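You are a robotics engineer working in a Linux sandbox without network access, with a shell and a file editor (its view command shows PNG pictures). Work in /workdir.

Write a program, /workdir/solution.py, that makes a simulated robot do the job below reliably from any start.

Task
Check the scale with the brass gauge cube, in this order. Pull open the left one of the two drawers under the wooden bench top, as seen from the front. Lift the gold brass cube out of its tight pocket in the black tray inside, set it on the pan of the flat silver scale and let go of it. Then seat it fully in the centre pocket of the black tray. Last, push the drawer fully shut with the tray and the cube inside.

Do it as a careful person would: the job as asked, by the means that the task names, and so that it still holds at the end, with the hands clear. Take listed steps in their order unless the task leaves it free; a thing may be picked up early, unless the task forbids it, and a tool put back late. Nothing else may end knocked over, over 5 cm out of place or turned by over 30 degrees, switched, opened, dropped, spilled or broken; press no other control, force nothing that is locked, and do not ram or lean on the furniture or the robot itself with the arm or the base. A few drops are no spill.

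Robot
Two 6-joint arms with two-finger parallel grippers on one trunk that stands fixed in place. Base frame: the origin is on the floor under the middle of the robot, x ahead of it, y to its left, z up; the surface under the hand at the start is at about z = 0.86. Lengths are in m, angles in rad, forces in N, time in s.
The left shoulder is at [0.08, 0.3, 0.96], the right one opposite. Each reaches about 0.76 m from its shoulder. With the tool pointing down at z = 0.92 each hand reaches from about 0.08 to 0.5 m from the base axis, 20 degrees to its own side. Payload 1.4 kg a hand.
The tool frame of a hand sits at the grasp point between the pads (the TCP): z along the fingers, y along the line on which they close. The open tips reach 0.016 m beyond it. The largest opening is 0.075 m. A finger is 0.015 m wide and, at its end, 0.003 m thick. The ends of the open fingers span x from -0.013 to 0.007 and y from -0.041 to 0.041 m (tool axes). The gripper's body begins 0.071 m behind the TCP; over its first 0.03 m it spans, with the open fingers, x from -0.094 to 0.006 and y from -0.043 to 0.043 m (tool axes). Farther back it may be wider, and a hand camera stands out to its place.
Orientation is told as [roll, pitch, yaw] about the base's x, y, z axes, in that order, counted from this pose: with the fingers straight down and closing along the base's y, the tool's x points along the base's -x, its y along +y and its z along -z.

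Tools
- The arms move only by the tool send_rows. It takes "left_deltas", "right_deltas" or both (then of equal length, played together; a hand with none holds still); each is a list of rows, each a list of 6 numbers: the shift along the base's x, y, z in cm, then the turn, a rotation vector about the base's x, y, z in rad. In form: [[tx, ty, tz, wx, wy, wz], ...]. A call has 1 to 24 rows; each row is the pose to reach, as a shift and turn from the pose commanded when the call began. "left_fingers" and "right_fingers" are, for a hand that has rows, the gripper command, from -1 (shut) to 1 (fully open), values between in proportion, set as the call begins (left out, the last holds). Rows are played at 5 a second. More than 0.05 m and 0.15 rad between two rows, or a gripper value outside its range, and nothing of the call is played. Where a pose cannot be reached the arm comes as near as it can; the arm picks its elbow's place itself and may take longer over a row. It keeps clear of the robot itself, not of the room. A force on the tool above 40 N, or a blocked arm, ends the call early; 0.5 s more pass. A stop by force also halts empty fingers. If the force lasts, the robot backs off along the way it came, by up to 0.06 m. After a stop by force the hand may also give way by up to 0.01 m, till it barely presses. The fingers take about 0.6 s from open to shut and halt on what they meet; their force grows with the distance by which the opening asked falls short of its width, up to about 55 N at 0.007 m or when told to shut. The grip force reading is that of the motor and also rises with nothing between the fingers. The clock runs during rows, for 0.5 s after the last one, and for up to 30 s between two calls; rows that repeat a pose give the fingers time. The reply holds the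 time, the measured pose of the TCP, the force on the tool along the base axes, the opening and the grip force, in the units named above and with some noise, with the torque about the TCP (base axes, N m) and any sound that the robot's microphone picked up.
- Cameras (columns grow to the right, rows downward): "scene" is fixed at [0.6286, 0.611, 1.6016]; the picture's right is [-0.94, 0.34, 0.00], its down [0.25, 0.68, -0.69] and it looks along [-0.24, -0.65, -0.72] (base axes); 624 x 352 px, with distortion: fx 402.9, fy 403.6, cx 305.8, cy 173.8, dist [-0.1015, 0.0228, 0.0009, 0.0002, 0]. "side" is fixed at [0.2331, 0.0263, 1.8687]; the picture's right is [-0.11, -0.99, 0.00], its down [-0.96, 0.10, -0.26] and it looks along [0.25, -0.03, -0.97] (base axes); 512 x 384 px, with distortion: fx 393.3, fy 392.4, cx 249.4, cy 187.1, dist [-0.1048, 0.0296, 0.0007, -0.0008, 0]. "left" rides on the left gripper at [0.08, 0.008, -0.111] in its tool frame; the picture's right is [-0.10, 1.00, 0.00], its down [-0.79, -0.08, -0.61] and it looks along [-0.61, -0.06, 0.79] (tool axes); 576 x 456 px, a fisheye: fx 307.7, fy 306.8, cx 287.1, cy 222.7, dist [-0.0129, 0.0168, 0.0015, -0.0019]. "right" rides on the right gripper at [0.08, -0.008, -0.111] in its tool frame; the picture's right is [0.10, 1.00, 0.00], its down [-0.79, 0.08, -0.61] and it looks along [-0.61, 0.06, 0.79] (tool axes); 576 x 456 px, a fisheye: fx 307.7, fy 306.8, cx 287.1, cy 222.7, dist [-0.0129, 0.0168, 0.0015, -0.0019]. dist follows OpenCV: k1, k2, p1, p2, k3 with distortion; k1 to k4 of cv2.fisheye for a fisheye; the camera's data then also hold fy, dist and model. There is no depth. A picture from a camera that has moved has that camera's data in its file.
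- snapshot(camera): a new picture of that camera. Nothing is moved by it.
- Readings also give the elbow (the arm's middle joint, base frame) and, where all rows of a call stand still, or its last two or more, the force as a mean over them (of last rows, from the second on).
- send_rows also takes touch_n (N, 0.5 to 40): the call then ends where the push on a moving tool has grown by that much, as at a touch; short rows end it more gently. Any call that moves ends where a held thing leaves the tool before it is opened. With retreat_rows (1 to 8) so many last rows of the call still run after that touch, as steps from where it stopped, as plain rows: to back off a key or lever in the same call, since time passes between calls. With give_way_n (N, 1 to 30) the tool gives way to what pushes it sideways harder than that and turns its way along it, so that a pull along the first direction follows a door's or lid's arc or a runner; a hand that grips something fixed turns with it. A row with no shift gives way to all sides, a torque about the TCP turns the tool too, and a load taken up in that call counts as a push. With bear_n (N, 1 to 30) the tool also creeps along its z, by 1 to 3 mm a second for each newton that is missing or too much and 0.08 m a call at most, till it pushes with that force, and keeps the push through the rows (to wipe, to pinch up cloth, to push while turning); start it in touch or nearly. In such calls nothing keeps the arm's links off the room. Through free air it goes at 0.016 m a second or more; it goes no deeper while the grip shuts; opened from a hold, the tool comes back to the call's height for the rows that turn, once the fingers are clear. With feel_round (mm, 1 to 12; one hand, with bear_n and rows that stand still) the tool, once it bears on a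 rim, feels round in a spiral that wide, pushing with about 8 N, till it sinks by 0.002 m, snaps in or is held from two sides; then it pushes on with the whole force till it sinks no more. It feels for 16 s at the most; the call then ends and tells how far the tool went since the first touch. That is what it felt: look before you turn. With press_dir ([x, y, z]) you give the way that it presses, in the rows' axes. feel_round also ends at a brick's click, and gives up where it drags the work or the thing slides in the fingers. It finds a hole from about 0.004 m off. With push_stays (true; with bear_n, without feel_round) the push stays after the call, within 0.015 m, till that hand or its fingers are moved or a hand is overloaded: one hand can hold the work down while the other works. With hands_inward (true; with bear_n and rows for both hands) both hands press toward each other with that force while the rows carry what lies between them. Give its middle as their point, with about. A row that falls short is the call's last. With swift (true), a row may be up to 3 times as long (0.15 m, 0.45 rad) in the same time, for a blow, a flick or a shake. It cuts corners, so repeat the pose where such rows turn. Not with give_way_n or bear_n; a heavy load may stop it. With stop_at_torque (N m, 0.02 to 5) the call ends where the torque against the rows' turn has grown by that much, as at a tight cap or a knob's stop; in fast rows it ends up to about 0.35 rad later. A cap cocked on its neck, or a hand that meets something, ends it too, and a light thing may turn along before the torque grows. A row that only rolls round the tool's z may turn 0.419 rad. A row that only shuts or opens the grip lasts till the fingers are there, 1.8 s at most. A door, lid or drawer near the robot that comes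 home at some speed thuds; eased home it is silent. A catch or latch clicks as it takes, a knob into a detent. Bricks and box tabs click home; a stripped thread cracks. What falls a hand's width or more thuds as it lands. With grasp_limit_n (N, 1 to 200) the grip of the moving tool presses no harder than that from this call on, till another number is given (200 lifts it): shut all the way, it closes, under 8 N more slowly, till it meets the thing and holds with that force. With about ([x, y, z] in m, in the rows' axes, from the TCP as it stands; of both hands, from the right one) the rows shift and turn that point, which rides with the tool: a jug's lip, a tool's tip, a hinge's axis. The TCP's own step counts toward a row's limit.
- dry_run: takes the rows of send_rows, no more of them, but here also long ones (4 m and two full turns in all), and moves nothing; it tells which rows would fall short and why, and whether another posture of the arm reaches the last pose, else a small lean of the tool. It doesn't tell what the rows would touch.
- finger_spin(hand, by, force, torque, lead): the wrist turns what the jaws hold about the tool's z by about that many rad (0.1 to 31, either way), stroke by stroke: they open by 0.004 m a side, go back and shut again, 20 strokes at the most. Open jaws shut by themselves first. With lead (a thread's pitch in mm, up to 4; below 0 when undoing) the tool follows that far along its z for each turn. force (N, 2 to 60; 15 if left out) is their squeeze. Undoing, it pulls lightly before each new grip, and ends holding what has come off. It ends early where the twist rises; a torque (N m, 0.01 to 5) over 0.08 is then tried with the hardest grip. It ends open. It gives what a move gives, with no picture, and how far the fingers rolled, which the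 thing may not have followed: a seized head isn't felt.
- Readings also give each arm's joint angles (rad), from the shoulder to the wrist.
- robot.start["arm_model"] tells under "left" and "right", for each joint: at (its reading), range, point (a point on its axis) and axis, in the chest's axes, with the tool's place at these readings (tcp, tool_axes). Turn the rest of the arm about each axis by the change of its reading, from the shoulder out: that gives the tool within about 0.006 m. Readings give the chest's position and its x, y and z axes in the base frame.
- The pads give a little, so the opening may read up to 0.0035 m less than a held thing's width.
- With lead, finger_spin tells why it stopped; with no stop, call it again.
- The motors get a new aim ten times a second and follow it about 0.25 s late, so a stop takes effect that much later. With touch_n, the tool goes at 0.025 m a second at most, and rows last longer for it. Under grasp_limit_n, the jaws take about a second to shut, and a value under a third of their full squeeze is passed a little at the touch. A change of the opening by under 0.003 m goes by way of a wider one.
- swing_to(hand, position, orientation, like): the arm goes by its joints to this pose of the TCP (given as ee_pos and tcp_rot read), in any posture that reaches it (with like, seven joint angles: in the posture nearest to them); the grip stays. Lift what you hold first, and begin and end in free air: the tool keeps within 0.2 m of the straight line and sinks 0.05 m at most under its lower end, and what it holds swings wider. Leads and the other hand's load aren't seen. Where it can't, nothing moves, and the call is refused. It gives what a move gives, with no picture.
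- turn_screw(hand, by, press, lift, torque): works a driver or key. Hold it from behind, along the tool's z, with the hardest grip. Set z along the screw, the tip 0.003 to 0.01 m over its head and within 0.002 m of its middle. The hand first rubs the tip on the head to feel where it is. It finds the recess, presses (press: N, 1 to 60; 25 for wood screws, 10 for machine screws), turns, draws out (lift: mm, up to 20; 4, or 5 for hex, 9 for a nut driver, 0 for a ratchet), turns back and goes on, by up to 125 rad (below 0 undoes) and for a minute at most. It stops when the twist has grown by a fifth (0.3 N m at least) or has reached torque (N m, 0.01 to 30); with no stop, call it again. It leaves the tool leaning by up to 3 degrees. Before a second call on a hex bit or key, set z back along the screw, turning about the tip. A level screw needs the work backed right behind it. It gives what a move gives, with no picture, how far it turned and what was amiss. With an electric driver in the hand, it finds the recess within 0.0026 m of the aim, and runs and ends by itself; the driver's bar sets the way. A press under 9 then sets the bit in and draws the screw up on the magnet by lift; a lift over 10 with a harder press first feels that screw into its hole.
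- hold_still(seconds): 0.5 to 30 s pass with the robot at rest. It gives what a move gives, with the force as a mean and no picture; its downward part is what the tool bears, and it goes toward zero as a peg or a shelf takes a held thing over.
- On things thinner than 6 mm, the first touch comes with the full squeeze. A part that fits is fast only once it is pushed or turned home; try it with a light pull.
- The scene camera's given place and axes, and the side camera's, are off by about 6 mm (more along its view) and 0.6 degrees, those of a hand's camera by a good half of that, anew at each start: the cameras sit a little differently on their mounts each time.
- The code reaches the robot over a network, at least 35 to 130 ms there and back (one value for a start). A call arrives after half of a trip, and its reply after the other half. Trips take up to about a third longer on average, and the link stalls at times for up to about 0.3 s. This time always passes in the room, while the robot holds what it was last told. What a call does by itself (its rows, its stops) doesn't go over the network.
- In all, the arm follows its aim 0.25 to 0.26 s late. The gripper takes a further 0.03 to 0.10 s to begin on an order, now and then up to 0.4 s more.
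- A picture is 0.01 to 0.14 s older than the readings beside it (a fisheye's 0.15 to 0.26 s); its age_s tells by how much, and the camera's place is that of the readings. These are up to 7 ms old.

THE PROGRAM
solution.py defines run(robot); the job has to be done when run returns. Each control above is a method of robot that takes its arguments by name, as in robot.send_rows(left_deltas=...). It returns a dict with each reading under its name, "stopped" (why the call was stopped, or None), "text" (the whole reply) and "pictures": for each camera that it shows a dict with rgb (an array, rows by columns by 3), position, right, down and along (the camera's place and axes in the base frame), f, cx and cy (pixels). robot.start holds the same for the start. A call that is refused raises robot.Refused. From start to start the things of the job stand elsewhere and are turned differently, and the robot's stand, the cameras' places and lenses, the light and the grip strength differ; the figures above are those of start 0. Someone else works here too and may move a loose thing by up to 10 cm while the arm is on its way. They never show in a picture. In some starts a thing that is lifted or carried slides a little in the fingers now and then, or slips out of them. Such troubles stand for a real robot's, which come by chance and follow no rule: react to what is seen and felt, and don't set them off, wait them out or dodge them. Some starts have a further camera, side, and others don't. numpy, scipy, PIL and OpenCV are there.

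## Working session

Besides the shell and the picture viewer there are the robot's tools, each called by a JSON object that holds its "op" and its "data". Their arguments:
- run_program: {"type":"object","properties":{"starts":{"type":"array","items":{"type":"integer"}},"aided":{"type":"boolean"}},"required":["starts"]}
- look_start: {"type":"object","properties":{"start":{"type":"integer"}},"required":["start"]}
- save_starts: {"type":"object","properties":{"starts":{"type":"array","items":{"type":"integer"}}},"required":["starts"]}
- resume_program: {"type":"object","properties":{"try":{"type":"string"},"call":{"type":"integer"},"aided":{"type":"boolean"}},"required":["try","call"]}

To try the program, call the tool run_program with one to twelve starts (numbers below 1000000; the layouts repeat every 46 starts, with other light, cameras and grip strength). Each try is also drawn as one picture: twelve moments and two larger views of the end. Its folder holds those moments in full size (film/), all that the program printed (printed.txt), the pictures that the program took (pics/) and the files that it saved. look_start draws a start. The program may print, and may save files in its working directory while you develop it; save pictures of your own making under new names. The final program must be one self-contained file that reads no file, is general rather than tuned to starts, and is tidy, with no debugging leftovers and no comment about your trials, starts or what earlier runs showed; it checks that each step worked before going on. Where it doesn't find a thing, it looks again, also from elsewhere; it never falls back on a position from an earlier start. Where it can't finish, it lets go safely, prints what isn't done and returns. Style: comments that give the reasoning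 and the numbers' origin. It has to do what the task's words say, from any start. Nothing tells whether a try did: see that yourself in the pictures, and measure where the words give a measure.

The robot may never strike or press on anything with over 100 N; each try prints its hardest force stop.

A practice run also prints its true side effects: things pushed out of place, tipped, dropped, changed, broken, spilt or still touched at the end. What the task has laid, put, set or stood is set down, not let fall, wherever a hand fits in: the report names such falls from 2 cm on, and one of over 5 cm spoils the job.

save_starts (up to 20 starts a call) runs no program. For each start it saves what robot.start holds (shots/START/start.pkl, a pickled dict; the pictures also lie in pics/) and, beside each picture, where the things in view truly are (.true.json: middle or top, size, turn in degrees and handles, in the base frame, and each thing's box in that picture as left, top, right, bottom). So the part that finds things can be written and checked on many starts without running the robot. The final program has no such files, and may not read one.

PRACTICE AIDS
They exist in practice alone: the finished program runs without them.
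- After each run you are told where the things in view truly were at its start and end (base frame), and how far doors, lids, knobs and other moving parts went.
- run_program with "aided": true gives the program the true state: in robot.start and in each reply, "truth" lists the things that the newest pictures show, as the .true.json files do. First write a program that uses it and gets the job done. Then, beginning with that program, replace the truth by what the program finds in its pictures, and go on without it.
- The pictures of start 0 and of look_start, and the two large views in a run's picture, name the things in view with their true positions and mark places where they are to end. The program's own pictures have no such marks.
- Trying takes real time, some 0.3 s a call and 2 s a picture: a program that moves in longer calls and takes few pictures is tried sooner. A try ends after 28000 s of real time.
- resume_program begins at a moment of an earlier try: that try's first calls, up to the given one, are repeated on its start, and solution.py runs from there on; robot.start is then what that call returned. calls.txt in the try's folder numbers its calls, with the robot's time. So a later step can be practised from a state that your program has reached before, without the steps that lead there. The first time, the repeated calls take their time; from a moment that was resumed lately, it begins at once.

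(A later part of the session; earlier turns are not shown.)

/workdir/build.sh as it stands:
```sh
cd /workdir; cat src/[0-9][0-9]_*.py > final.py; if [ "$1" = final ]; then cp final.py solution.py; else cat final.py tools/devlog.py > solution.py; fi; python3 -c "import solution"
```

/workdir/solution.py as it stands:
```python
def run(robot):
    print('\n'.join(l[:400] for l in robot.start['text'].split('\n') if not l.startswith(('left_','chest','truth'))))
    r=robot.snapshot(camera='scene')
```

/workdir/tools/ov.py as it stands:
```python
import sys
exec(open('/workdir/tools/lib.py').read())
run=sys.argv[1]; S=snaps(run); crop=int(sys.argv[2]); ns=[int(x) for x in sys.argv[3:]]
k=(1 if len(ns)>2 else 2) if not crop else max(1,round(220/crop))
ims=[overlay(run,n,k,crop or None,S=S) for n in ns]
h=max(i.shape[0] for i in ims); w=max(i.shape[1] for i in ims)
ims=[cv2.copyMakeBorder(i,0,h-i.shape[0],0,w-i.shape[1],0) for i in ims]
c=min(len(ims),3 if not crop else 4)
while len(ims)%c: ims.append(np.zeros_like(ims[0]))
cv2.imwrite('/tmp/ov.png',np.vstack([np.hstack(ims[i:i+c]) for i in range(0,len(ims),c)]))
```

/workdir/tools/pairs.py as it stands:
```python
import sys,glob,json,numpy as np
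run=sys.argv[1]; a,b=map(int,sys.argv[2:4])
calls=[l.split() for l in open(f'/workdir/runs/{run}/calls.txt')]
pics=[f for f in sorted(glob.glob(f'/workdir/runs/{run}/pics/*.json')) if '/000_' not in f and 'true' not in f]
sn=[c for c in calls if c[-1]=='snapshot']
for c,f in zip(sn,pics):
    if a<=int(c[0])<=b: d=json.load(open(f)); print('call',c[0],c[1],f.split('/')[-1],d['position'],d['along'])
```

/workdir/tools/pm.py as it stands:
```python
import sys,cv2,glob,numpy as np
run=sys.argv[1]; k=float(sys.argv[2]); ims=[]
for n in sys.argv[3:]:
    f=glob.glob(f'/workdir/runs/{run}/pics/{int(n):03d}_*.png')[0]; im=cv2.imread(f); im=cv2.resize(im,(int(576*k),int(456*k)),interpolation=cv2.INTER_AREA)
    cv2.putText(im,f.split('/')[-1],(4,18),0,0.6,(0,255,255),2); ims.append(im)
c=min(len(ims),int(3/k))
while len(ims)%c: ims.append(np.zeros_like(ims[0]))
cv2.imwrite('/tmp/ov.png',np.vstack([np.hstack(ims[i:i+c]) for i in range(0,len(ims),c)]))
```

```bash
cd /workdir && sh build.sh; python3 tools/pairs.py 044_start1022 20 100; python3 tools/pm.py 044_start1022 0.6 55 59 62 64 78 81 84 88 101 189 200 202 206 209 220
```

```text
call 23 42.6 029_left.json [0.3151, 0.0314, 1.0309] [0.7585, -0.0903, -0.6454]
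call 25 47.4 031_left.json [0.415, 0.0515, 1.0206] [0.9699, -0.2102, -0.123]
call 28 61.6 037_right.json [0.4037, -0.1519, 0.8586] [0.0132, 0.9965, -0.0829]
call 30 65.0 039_right.json [0.402, -0.1387, 0.8168] [0.0194, 0.9997, -0.0117]
call 32 67.4 042_right.json [0.3947, -0.1259, 0.7811] [0.0088, 0.9999, -0.006]
call 35 70.2 045_right.json [0.3991, -0.1122, 0.7592] [0.0189, 0.9998, -0.0113]
call 43 80.5 055_right.json [0.4025, -0.1257, 0.8321] [0.0355, 0.9994, -0.0005]
call 46 87.3 059_right.json [0.3213, -0.0901, 0.9931] [0.8107, 0.0332, -0.5845]
call 48 97.7 062_right.json [0.5051, -0.2709, 0.9648] [-0.0137, 0.6444, -0.7646]
call 50 101.9 064_right.json [0.5156, -0.2914, 0.9017] [-0.029, 0.6915, -0.7218]
call 52 104.1 067_right.json [0.5164, -0.2895, 0.8584] [-0.039, 0.6942, -0.7187]
call 55 106.6 070_right.json [0.5066, -0.2788, 0.8298] [0.0147, 0.6929, -0.7209]
call 62 115.7 078_right.json [0.5067, -0.278, 0.9005] [0.0296, 0.6956, -0.7178]
call 64 120.1 081_right.json [0.535, -0.2519, 0.9101] [-0.3613, 0.5621, -0.7439]
call 66 124.0 084_right.json [0.5093, -0.2564, 0.861] [-0.2645, 0.6038, -0.752]
call 70 127.4 088_right.json [0.5106, -0.2549, 0.8359] [-0.2598, 0.6166, -0.7432]
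call 81 140.9 101_right.json [0.5042, -0.2611, 0.9324] [-0.2294, 0.6245, -0.7465]
call 84 148.7 105_right.json [0.3763, -0.0281, 0.8741] [0.5331, -0.8239, -0.1924]
call 86 151.1 107_right.json [0.3843, -0.036, 0.822] [0.5449, -0.8177, -0.1857]
call 88 153.1 109_right.json [0.3911, -0.0495, 0.7903] [0.5461, -0.8172, -0.1842]
call 91 155.7 113_right.json [0.398, -0.0522, 0.7675] [0.551, -0.8134, -0.1866]
call 93 157.1 115_right.json [0.401, -0.0484, 0.7723] [0.5466, -0.8148, -0.1932]
```

View /tmp/ov.png

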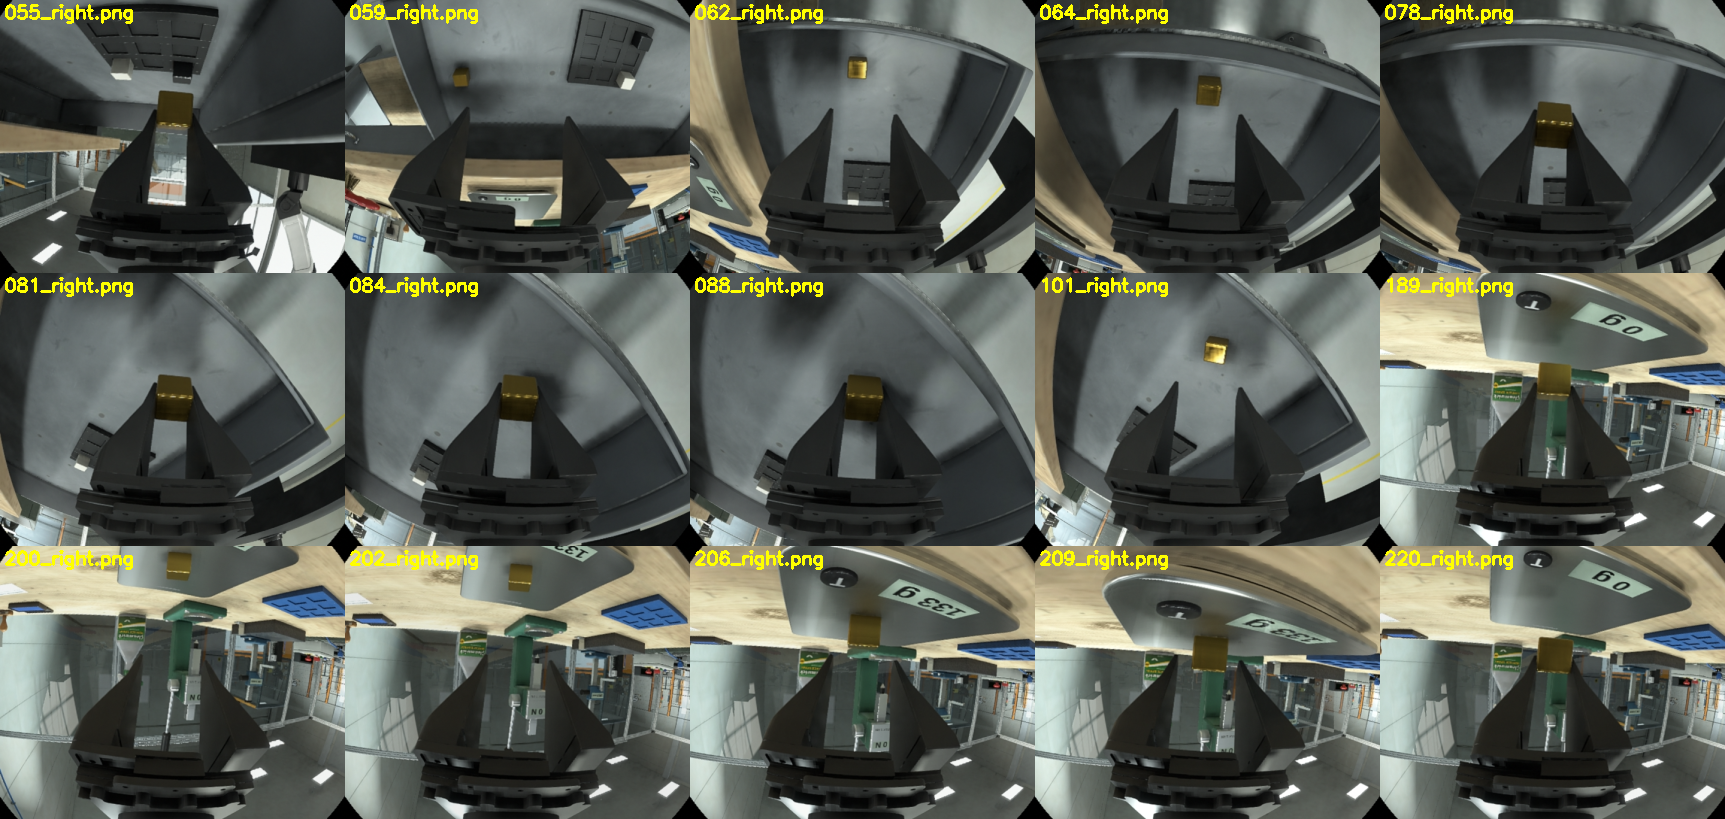

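```bash
cd /workdir && for s in 1018 1015; do sed -n '/^#14[3-9] /,/^#15[6] /p' runs/045_start$s/log.txt | grep -v "travel" | cut -c1-210; done; grep -h "survey opening" runs/043*/log.txt runs/045*/log.txt | awk '{printf "%d ", ($3-$5)*1000}'; echo; sed -n '/^#1 /,/^#30 /p' runs/045_start1022/log.txt | cut -c1-200
```

```text
#143 t=228.6 r lift<release<set_down n=3 d=[2.7 3.2 9.8] p=[0.3971, 0.0249, 0.7557] F=[6.6, 6.8, -3.2] gap=0.0456/0.2  
#144 t=229.5 r lift<release<set_down n=2 d=[1.5 1.8 5.8] p=[0.3972, 0.0255, 0.7595] F=[1.5, 1.9, -1.9] gap=0.0456/0.0  
#145 t=232.1 r withdraw<release<set_down n=10 d=[-9.6 -3.7 89.4] p=[0.3875, 0.0223, 0.8475] F=[0.4, 0.5, -3.2] gap=0.0456/0.0  
#146 snap right take_bearings<release<set_down TRUE cube rel [-2.  1. 12.] yaw 0.0 tilt 0
   bearings drift [ 1.2 -1.3  2.4] lean [ 2.9  1.4 -4.3]  
   spot [-0.4  1.3 12.1] yaw -0.2 lean [-1.  -0.5]
#148 snap right take_bearings<in_pocket TRUE cube rel [-2.  1. 12.] yaw 0.0 tilt 0
PRINT Setback: the tray is not where it was.
#150 snap right survey<find_missing TRUE cube rel [-2.  1. 12.] yaw 0.0 tilt 0
   spot [-1.2  0.6 12.6] yaw 0.7 lean [-0.5 -0.1]
   survey opening 0.408 true 0.4165 tray (array([-237.9,  -28.2]), -2) scale [ 133.2 -199.5] ['err [ 18. -12.  -5.] yaw 0.5 lean [ 2.8  0.9 -4.3]']
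#152 snap right take_bearings<in_pocket TRUE cube rel [-2.  1. 12.] yaw 0.0 tilt 0
   bearings drift [-1.  -1.7 -1.3] lean [ 5.  -0.3 -3. ]  
#154 snap right take_bearings<in_pocket TRUE cube rel [-2.  1. 12.] yaw 0.0 tilt 0
   bearings drift [-2.2 -6.4  3.7] lean [ 3.7  2.2 -2.2]  
   inspect True az-35 el49 r0.24 along -2.1 across -0.4 off 1.5 | az71 el42 r0.19 along -2.0 across -1.4 off 1.7  TRUE cube rel [-2.  1. 12.] yaw 0.0 tilt 0
PRINT Done: seat the cube in the centre pocket.
#143 t=227.2 l lift<release<set_down n=2 d=[ 1.4 -1.5  5.9] p=[0.4087, -0.0575, 0.7732] F=[0.0, -1.5, -2.0] gap=0.0454/0.0  
#144 t=228.2 l lift<release<set_down n=2 d=[ 1.3 -1.4  5.8] p=[0.409, -0.0586, 0.7787] F=[2.7, -3.3, -3.2] gap=0.0454/0.1  
#145 t=230.8 l withdraw<release<set_down n=10 d=[-14.4  19.3  86.7] p=[0.3951, -0.0409, 0.8661] F=[1.4, -2.1, -1.6] gap=0.0454/0.0  
#146 snap left take_bearings<release<set_down TRUE cube rel [-1.  1. 12.] yaw 3.0 tilt 0
   bearings drift [-0.2  1.5 -0.5] lean [-5.3 -6.8  0.6]  
   spot [-0.3  0.3 12.1] yaw 4.0 lean [-0.1  0.7]
#148 snap left take_bearings<in_pocket TRUE cube rel [-1.  1. 12.] yaw 3.0 tilt 0
PRINT Setback: the tray is not where it was.
#150 snap left survey<find_missing TRUE cube rel [-1.  1. 12.] yaw 3.0 tilt 0
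   spot [-1.4  0.7 13.8] yaw 6.5 lean [-0.2 -1.1]
   survey opening 0.372 true 0.3642 tray (array([-195.2,  -39.4]), 0) scale [ 127.3 -179.4] ['err [  8.  22. -20.] yaw -0.5 lean [-5.3 -5.7 -1.5]']
#152 snap left take_bearings<in_pocket TRUE cube rel [-1.  1. 12.] yaw 3.0 tilt 0
   bearings drift [-2.   1.3  7.4] lean [-5.  -6.2 -1.1]  
#154 snap left take_bearings<in_pocket TRUE cube rel [-1.  1. 12.] yaw 3.0 tilt 0
   bearings drift [-6.1 -8.1 -6.7] lean [-5.4 -5.  -1.6]  
   inspect True az-33 el41 r0.22 along -2.8 across -0.3 off 0.8 | az26 el46 r0.23 along -2.4 across 0.5 off 1.2  TRUE cube rel [-1.  1. 12.] yaw 3.0 tilt 0
PRINT Done: seat the cube in the centre pocket.
-4 -4 -4 -6 -6 -5 -5 -5 0 0 0 0 0 0 5 5 5 5 -9 -9 -1 -1 -1 2 -5 -5 -5 -5 -5 -1 -1 -1 -1 -2 -2 7 7 -5 -5 7 7 7 -8 -8 -8 -8 -4 -4 -4 -11 -11 -7 -7 -7 -7 -5 -5 
#1 snap scene survey_bench<open_drawer
#2 t=1.6 r survey_bench<open_drawer n=3 d=[  0.   0. 120.] p=[0.4007, -0.2971, 1.0032] F=[-6.1, 0.5, -3.8] gap=0.0752/0.2  
#3 t=3.6 l travel<survey_bench<open_drawer n=7 d=[ 63.1 167.3  46.8] p=[0.2994, 0.2992, 1.081] F=[0.8, -1.8, 4.4] gap=0.0751/0.0  
#4 snap left survey_bench<open_drawer
   bench err [13. -6.  0.] yaw 0.5 lean [0. 0. 0.]
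#5 t=7.3 r travel<park<face_handle n=7 d=[-158.6 -142.2   95.2] p=[0.2387, -0.4392, 1.1013] F=[0.8, 0.0, 3.3] gap=0.0752/0.1  
#6 t=11.7 l travel<face_handle<open_drawer n=15 d=[ 220.4 -208.1 -301.2] p=[0.5211, 0.0961, 0.7812] F=[-2.0, 1.5, 4.5] gap=0.0499/0.1  
#7 snap left sight_handle<face_handle<open_drawer
   handle err [  5. -14.  15.] yaw 0.5 lean [ 1.8 -3.8 -3.4]
#8 t=15.3 l settle<open_drawer n=7 d=[ 52.9   1.4 -28.7] p=[0.5723, 0.0912, 0.7525] F=[-2.6, 0.6, 4.9] gap=0.0499/0.1  
#9 t=16.1 l settle<open_drawer n=1 d=[2.8 6.9 0.5] p=[0.5761, 0.0976, 0.7538] F=[-0.6, -1.7, 0.4] gap=0.0499/0.1  
#10 snap left sight_handle<open_drawer
   handle err [ 15. -16.  12.] yaw 0.5 lean [ 1.  -7.8 -1.1]
#11 t=18.3 l settle<open_drawer n=1 d=[ 7.6  2.1 -2.4] p=[0.5826, 0.0995, 0.75] F=[-2.5, 1.5, 3.2] gap=0.0499/0.0  
#12 t=20.3 l settle<open_drawer n=7 d=[31.5  0.7 -4.1] p=[0.6153, 0.1011, 0.7497] F=[-3.4, 1.1, 2.9] gap=0.0499/0.0  
#13 t=21.0 l settle<open_drawer n=1 d=[-1.2 -0.9 -3.8] p=[0.6141, 0.0998, 0.7447] F=[0.2, 0.5, -3.0] gap=0.0499/0.1  
#14 t=25.4 l grip<open_drawer n=8 d=[0. 0. 0.] p=[0.6145, 0.101, 0.7428] F=[-0.2, -0.5, 0.0] gap=0.0/28.7  
#15 t=26.9 l grip<open_drawer n=4 d=[0. 0. 0.] p=[0.6145, 0.1009, 0.7426] F=[0.2, 0.0, -0.1] gap=0.0349/0.1  
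#16 t=28.1 l open_drawer n=3 d=[-49.8   0.4   4.2] p=[0.5645, 0.1045, 0.7369] F=[3.0, -0.2, -3.9] gap=0.0349/0.0  
PRINT Setback: the fingers missed the handle.
#17 t=30.3 l grip<get_clear n=4 d=[0. 0. 0.] p=[0.5639, 0.1051, 0.7359] F=[-0.6, 0.2, 0.0] gap=0.0462/0.1  
#18 t=31.8 l withdraw<get_clear n=5 d=[-33.5   0.4  36.3] p=[0.5302, 0.1049, 0.7675] F=[3.1, -0.2, -7.4] gap=0.0462/0.0  
#19 snap scene survey_bench<open_drawer
#20 t=33.7 l survey_bench<open_drawer n=4 d=[  0.   0. 120.] p=[0.5334, 0.1036, 0.8984] F=[2.4, -1.0, -2.5] gap=0.0462/0.1  
#21 t=38.8 l travel<survey_bench<open_drawer n=17 d=[-230.8  196.9  179. ] p=[0.3012, 0.2992, 1.0823] F=[0.5, -3.2, 2.8] gap=0.0462/0.0  
#22 snap left survey_bench<open_drawer
   bench err [ 12. -12.   0.] yaw 0.0 lean [ 1.  -7.8 -1.1]
#23 t=42.4 l travel<park<face_handle n=6 d=[-60. 140.  20.] p=[0.2397, 0.4398, 1.0991] F=[1.7, -0.3, 1.7] gap=0.0462/0.1  
#24 t=48.2 r travel<face_handle<open_drawer n=22 d=[ 283.3  501.7 -335.4] p=[0.5245, 0.0617, 0.7679] F=[-2.5, -2.9, 4.8] gap=0.0502/0.1  
#25 snap right sight_handle<face_handle<open_drawer
   handle err [ 18.  12. -16.] yaw 0.0 lean [ 5.2 -0.9  1.1]
#26 t=51.2 r settle<open_drawer n=5 d=[39.5 -8.   8.7] p=[0.5618, 0.0552, 0.7788] F=[-5.1, -3.3, 5.3] gap=0.0502/0.0  
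#27 snap right sight_handle<open_drawer
   handle err [ 16.  18. -17.] yaw 0.0 lean [ 5.  -0.3  1.1]
#28 t=53.6 r settle<open_drawer n=3 d=[22.  -0.4 -3.3] p=[0.5835, 0.0551, 0.7768] F=[-4.0, -2.8, 4.1] gap=0.0502/0.1  
#29 t=55.6 r settle<open_drawer n=7 d=[29.3 10.5 -2.1] p=[0.614, 0.0654, 0.7753] F=[-4.4, -3.8, 4.1] gap=0.0502/0.0  
#30 t=59.7 r grip<open_drawer n=8 d=[0. 0. 0.] p=[0.6148, 0.0653, 0.7763] F=[-2.8, -3.1, 3.7] gap=0.0112/22.0  
```

```bash
cd /workdir && python3 tools/ov.py 045_start1018 0 148 150 && cp /tmp/ov.png /tmp/a.png && python3 tools/ov.py 045_start1015 0 148 150 && cp /tmp/ov.png /tmp/b.png && python3 tools/ov.py 045_start1022 0 7 10 && python3 -c "
import cv2,numpy as np
a=[cv2.resize(cv2.imread(f'/tmp/{n}.png'),None,fx=.5,fy=.5,interpolation=cv2.INTER_AREA) for n in ('a','b','ov')]
w=a[0].shape[1]//2
cv2.imwrite('/tmp/ov.png',np.vstack([np.hstack([x[:,:w] for x in a]),np.hstack([x[:,w:] for x in a])]))"
```

```text
(no output)
```

View /tmp/ov.png

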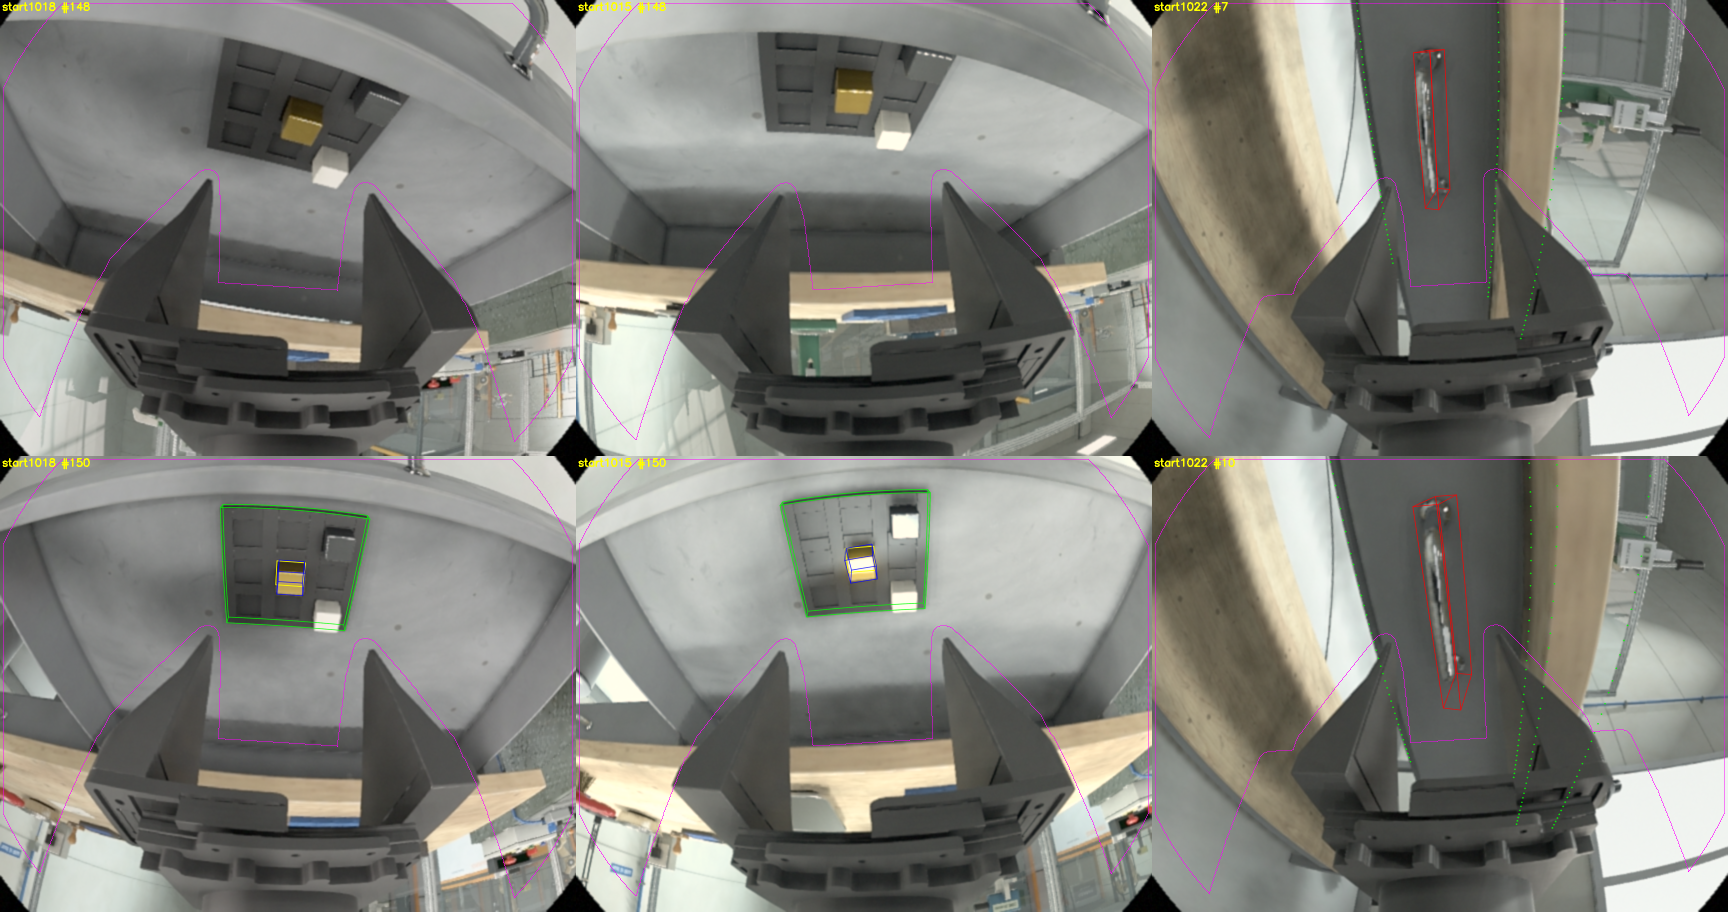

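```bash
cd /workdir && wc -l src/*.py && cat src/10_geometry.py src/20_world.py src/40_arm.py
```

```text
  101 src/10_geometry.py
   28 src/20_world.py
  284 src/30_vision.py
  118 src/35_finding.py
   99 src/36_bench.py
   82 src/40_arm.py
  138 src/50_room.py
  255 src/60_motion.py
  117 src/70_plan.py
  109 src/72_transfer.py
  514 src/80_job.py
   18 src/90_run.py
 1863 total
"""Check the scale with the brass gauge cube: open the left drawer, set the cube on the
scale's pan, seat it in the tray's centre pocket, and shut the drawer.

The arms' readings are off by far more than the pocket's play, so the hands' cameras steer all
fine work.  Known outlines (bench front, handle, tray, scale, cube) are fitted to each picture,
and the arm's reckoning is set right by them.  Each step is checked by sight, grip or sound,
and is taken up again from a fresh look if the cube slips or a thing has been moved.
"""

import copy
import itertools
import time
from typing import NamedTuple

import cv2
import numpy as np
from scipy.spatial.transform import Rotation

# ---------------------------------------------------------------------------
# Poses
# ---------------------------------------------------------------------------

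DEG = np.pi / 180
FORWARD, LEFTWARD, UP = np.eye(3)
TOOL_DOWN = np.diag([-1.0, 1.0, -1.0])  # the tool's axes at roll = pitch = yaw = 0


def about(axis, angle):
    """Rotation matrices about axis 0, 1 or 2, for one angle or an array of them."""
    angle = np.asarray(angle, float)
    i, j = (axis + 1) % 3, (axis + 2) % 3
    R = np.zeros(angle.shape + (3, 3))
    R[..., axis, axis] = 1
    R[..., i, i] = R[..., j, j] = np.cos(angle)
    R[..., j, i] = np.sin(angle)
    R[..., i, j] = -np.sin(angle)
    return R


def turn(vector):
    return Rotation.from_rotvec(np.array(vector, float)).as_matrix()


def turn_vector(R):
    return Rotation.from_matrix(R).as_rotvec()


def unit(vectors):
    return vectors / np.maximum(np.linalg.norm(vectors, axis=-1, keepdims=True), 1e-12)


def wrapped(angle, period=2 * np.pi):
    return (angle + period / 2) % period - period / 2


class Pose(NamedTuple):
    """A frame: its origin p, and its axes as the columns of R."""
    p: np.ndarray
    R: np.ndarray

    def place(self, points):
        return np.asarray(points, float) @ self.R.T + self.p

    def local(self, points):
        return (np.asarray(points, float) - self.p) @ self.R

    def __matmul__(self, other):
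        return Pose(self.place(other.p), self.R @ other.R)

    def inverse(self):
        return Pose(-self.p @ self.R, self.R.T)

    def shifted(self, by):
        return Pose(self.p + by, self.R)

    @property
    def yaw(self):
        return np.arctan2(self.R[1, 0] - self.R[0, 1], self.R[0, 0] + self.R[1, 1])


def upright(p, yaw=0.0):
    return Pose(np.array(p, float), about(2, yaw))


ORIGIN = upright((0, 0, 0))


def pivoted(point, R):
    """The motion that turns by R about this point."""
    return Pose(point - R @ point, R)


def pointing(yaw, tilt):
    """Tool axes with the fingers tilted from straight down toward the heading yaw.
    The jaws close level, and the hand's camera hangs on the side opposite the heading."""
    return about(2, yaw) @ about(1, -np.asarray(tilt)) @ TOOL_DOWN


def corners(low, high):
    return np.array(list(itertools.product(*zip(low, high))), float)


# ---------------------------------------------------------------------------
# Measured sizes of the things (m).  Where they stand is always found in the pictures.
# ---------------------------------------------------------------------------

# The bench's frame lies on the floor under the middle of the shut left handle:
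# x runs into the bench, y to the left as seen from the front.
BENCH_TOP, SLAB_BOTTOM = 0.86, 0.825
BENCH_EDGE = -0.016                     # the top overhangs the handle by this much
BENCH_LEFT_END = 0.446
HANDLE_HEIGHT, HANDLE_LENGTH = 0.758, 0.128
PANEL_FRONT, PANEL_BACK = 0.037, 0.055  # the two faces of the drawer's front panel
PANEL_BOTTOM, PANEL_TOP = 0.70, 0.815
RAIL_FRONT, RAIL_BOTTOM = 0.067, 0.68   # the frame's rail under the drawers
DRAWER_HALF_WIDTH = 0.33                # to the inner faces of its side walls
DRAWER_FLOOR, WALL_TOP = 0.707, 0.795
DRAWER_TRAVEL = 0.445

CUBE, CUBE_ROUNDING = 0.025, 0.001
CUBE_DARK_RIM = 0.0003                  # so much of its rounded edges does not show as gold
# The tray's frame lies in the middle of its top face; it has 3 x 3 pockets.
TRAY_SIDE, TRAY_THICKNESS = 0.136, 0.011
POCKET_PITCH, POCKET_SIDE, POCKET_DEPTH = 0.042, 0.028, 0.003
TRAY_TOP = DRAWER_FLOOR + TRAY_THICKNESS
# The scale's frame lies in the middle of its top face, with x away from the display.
SCALE_SIZE, SCALE_TOP, SCALE_PLATE = (0.22, 0.17), 0.878, 0.004
PAN_MIDDLE, PAN_SIZE = np.array([0.018, 0.0, 0.0]), np.array([0.146, 0.14])


# ---------------------------------------------------------------------------
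# The arms' build (lengths and ranges from the robot's arm model)
# ---------------------------------------------------------------------------

SIGN = {"left": 1, "right": -1}
SHOULDER = {side: np.array([0.06, 0.3 * sign, 0.96]) for side, sign in SIGN.items()}
SHOULDER_OFFSET, UPPER_ARM, WRIST_LINK = 0.02, 0.264, 0.074
FOREARM, FOREARM_CRANK = np.hypot(0.245, 0.06), np.arctan2(0.06, 0.245)
WRIST_TO_TCP = np.array([0.044, 0, 0.1663])
# Joints: heading, lift, elbow bend, nod, sway, roll.
# With the elbow bent by under 0.3 rad, small moves take large swings of the joints and
# their friction reads as a large force; keeping that bend costs only 0.006 m of reach.
JOINT_LOW = np.array([-2.5, -1.535, 0.3, -1.535, -1.535, -2.059])
JOINT_HIGH = np.array([2.5, 2.059, 2.81, 1.535, 1.535, 2.059])
LONGEST_SPAN = (UPPER_ARM + FOREARM) * np.cos(JOINT_LOW[2] / 2)


def joints_for(side, P, R):
    """Joint angles for tool poses, and the room left: the angle to the nearest joint limit,
    where a centimetre of spare reach counts as 0.2 rad.  Negative means out of reach."""
    wrist = P - R @ WRIST_TO_TCP - SHOULDER[side]
    heading = np.arctan2(wrist[..., 1], wrist[..., 0])
    M = about(2, -heading) @ R @ TOOL_DOWN
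    pitch = np.arctan2(M[..., 0, 2], M[..., 2, 2])
    sway = -np.arcsin(np.clip(M[..., 1, 2], -1, 1))
    roll = np.arctan2(M[..., 1, 0], M[..., 1, 1])
    out = np.hypot(wrist[..., 0], wrist[..., 1]) - SHOULDER_OFFSET + WRIST_LINK * np.sin(pitch)
    up = wrist[..., 2] + WRIST_LINK * np.cos(pitch)
    span = np.hypot(out, up)
    bend = np.arccos(np.clip((span ** 2 - UPPER_ARM ** 2 - FOREARM ** 2)
                             / (2 * UPPER_ARM * FOREARM), -1, 1))
    lift = np.arctan2(out, up) - np.arctan2(FOREARM * np.sin(bend),
                                            UPPER_ARM + FOREARM * np.cos(bend))
    nod = wrapped(pitch - lift - bend - FOREARM_CRANK + np.pi)
    joints = np.stack([heading, lift, bend, nod, sway, roll], -1)
    room = np.minimum(joints - JOINT_LOW, JOINT_HIGH - joints)
    room[..., 2] = np.minimum(20 * (LONGEST_SPAN - span), JOINT_HIGH[2] - bend)
    return joints, room.min(-1)


def chain(side, joints):
    """Tool places and axes for joint angles, and points along the arm."""
    heading, lift, bend, nod, sway, roll = np.moveaxis(joints, -1, 0)
    pitch = nod + lift + bend + FOREARM_CRANK - np.pi
    plane = about(2, heading)

    def way(angle):
        return plane[..., 0] * np.sin(angle)[..., None] + UP * np.cos(angle)[..., None]

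    elbow = SHOULDER[side] + SHOULDER_OFFSET * plane[..., 0] + UPPER_ARM * way(lift)
    knuckle = elbow + FOREARM * way(lift + bend)
    wrist = knuckle - WRIST_LINK * way(pitch)
    motor = wrist + 0.06 * way(pitch + np.pi / 2)
    R = plane @ about(1, pitch) @ about(0, sway) @ about(2, roll) @ TOOL_DOWN
    along = [elbow + share * (knuckle - elbow) for share in (0, 0.25, 0.5, 0.75, 1)]
    return wrist + R @ WRIST_TO_TCP, R, np.stack(along + [wrist, motor], -2)


ARM_RADII = [0.05, 0.04, 0.04, 0.04, 0.05, 0.04, 0.04]
# Balls (x, y, z, radius) in the tool's frame that cover a finger (y from its pad; the
# first two are its tip), and the gripper's body with the camera on its stalk.
FINGER_BALLS = np.array([[0.003, 0.001, 0.012, 0.004], [-0.009, 0.001, 0.012, 0.004],
                         [-0.001, 0.005, -0.018, 0.008], [-0.026, 0.005, -0.02, 0.008],
                         [-0.004, 0.011, -0.046, 0.012], [-0.045, 0.011, -0.04, 0.012],
                         [-0.08, 0.011, -0.049, 0.012]])
BODY_BALLS = np.array([[x, y, -0.078, 0.021] for x in (-0.014, -0.074) for y in (-0.026, 0.026)]
                      + [[-0.044, 0, z, 0.031] for z in (-0.105, -0.135)]
                      + [[x, 0, -0.117, 0.012] for x in (0.0, 0.03, 0.055)]
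                      + [[0.085, 0, -0.118, 0.021]])
TIPS, FINGERS = 4, 2 * len(FINGER_BALLS)  # so many of an arm's balls come first


def balls(side, joints, gap, lean):
    """Middles and radii of balls that cover the arm at these joint readings, where the
    readings lean the hand by this much."""
    P, R, arm = chain(side, joints)
    fingers = (FINGER_BALLS + [0, gap / 2, 0, 0])[:, None] * [[1, 1, 1, 1], [1, -1, 1, 1]]
    hand = np.vstack([fingers.reshape(-1, 4), BODY_BALLS])
    middles = P[..., None, :] + hand[:, :3] @ np.swapaxes(R, -1, -2) @ lean
    return np.concatenate([middles, arm], -2), np.r_[hand[:, 3], ARM_RADII]
```

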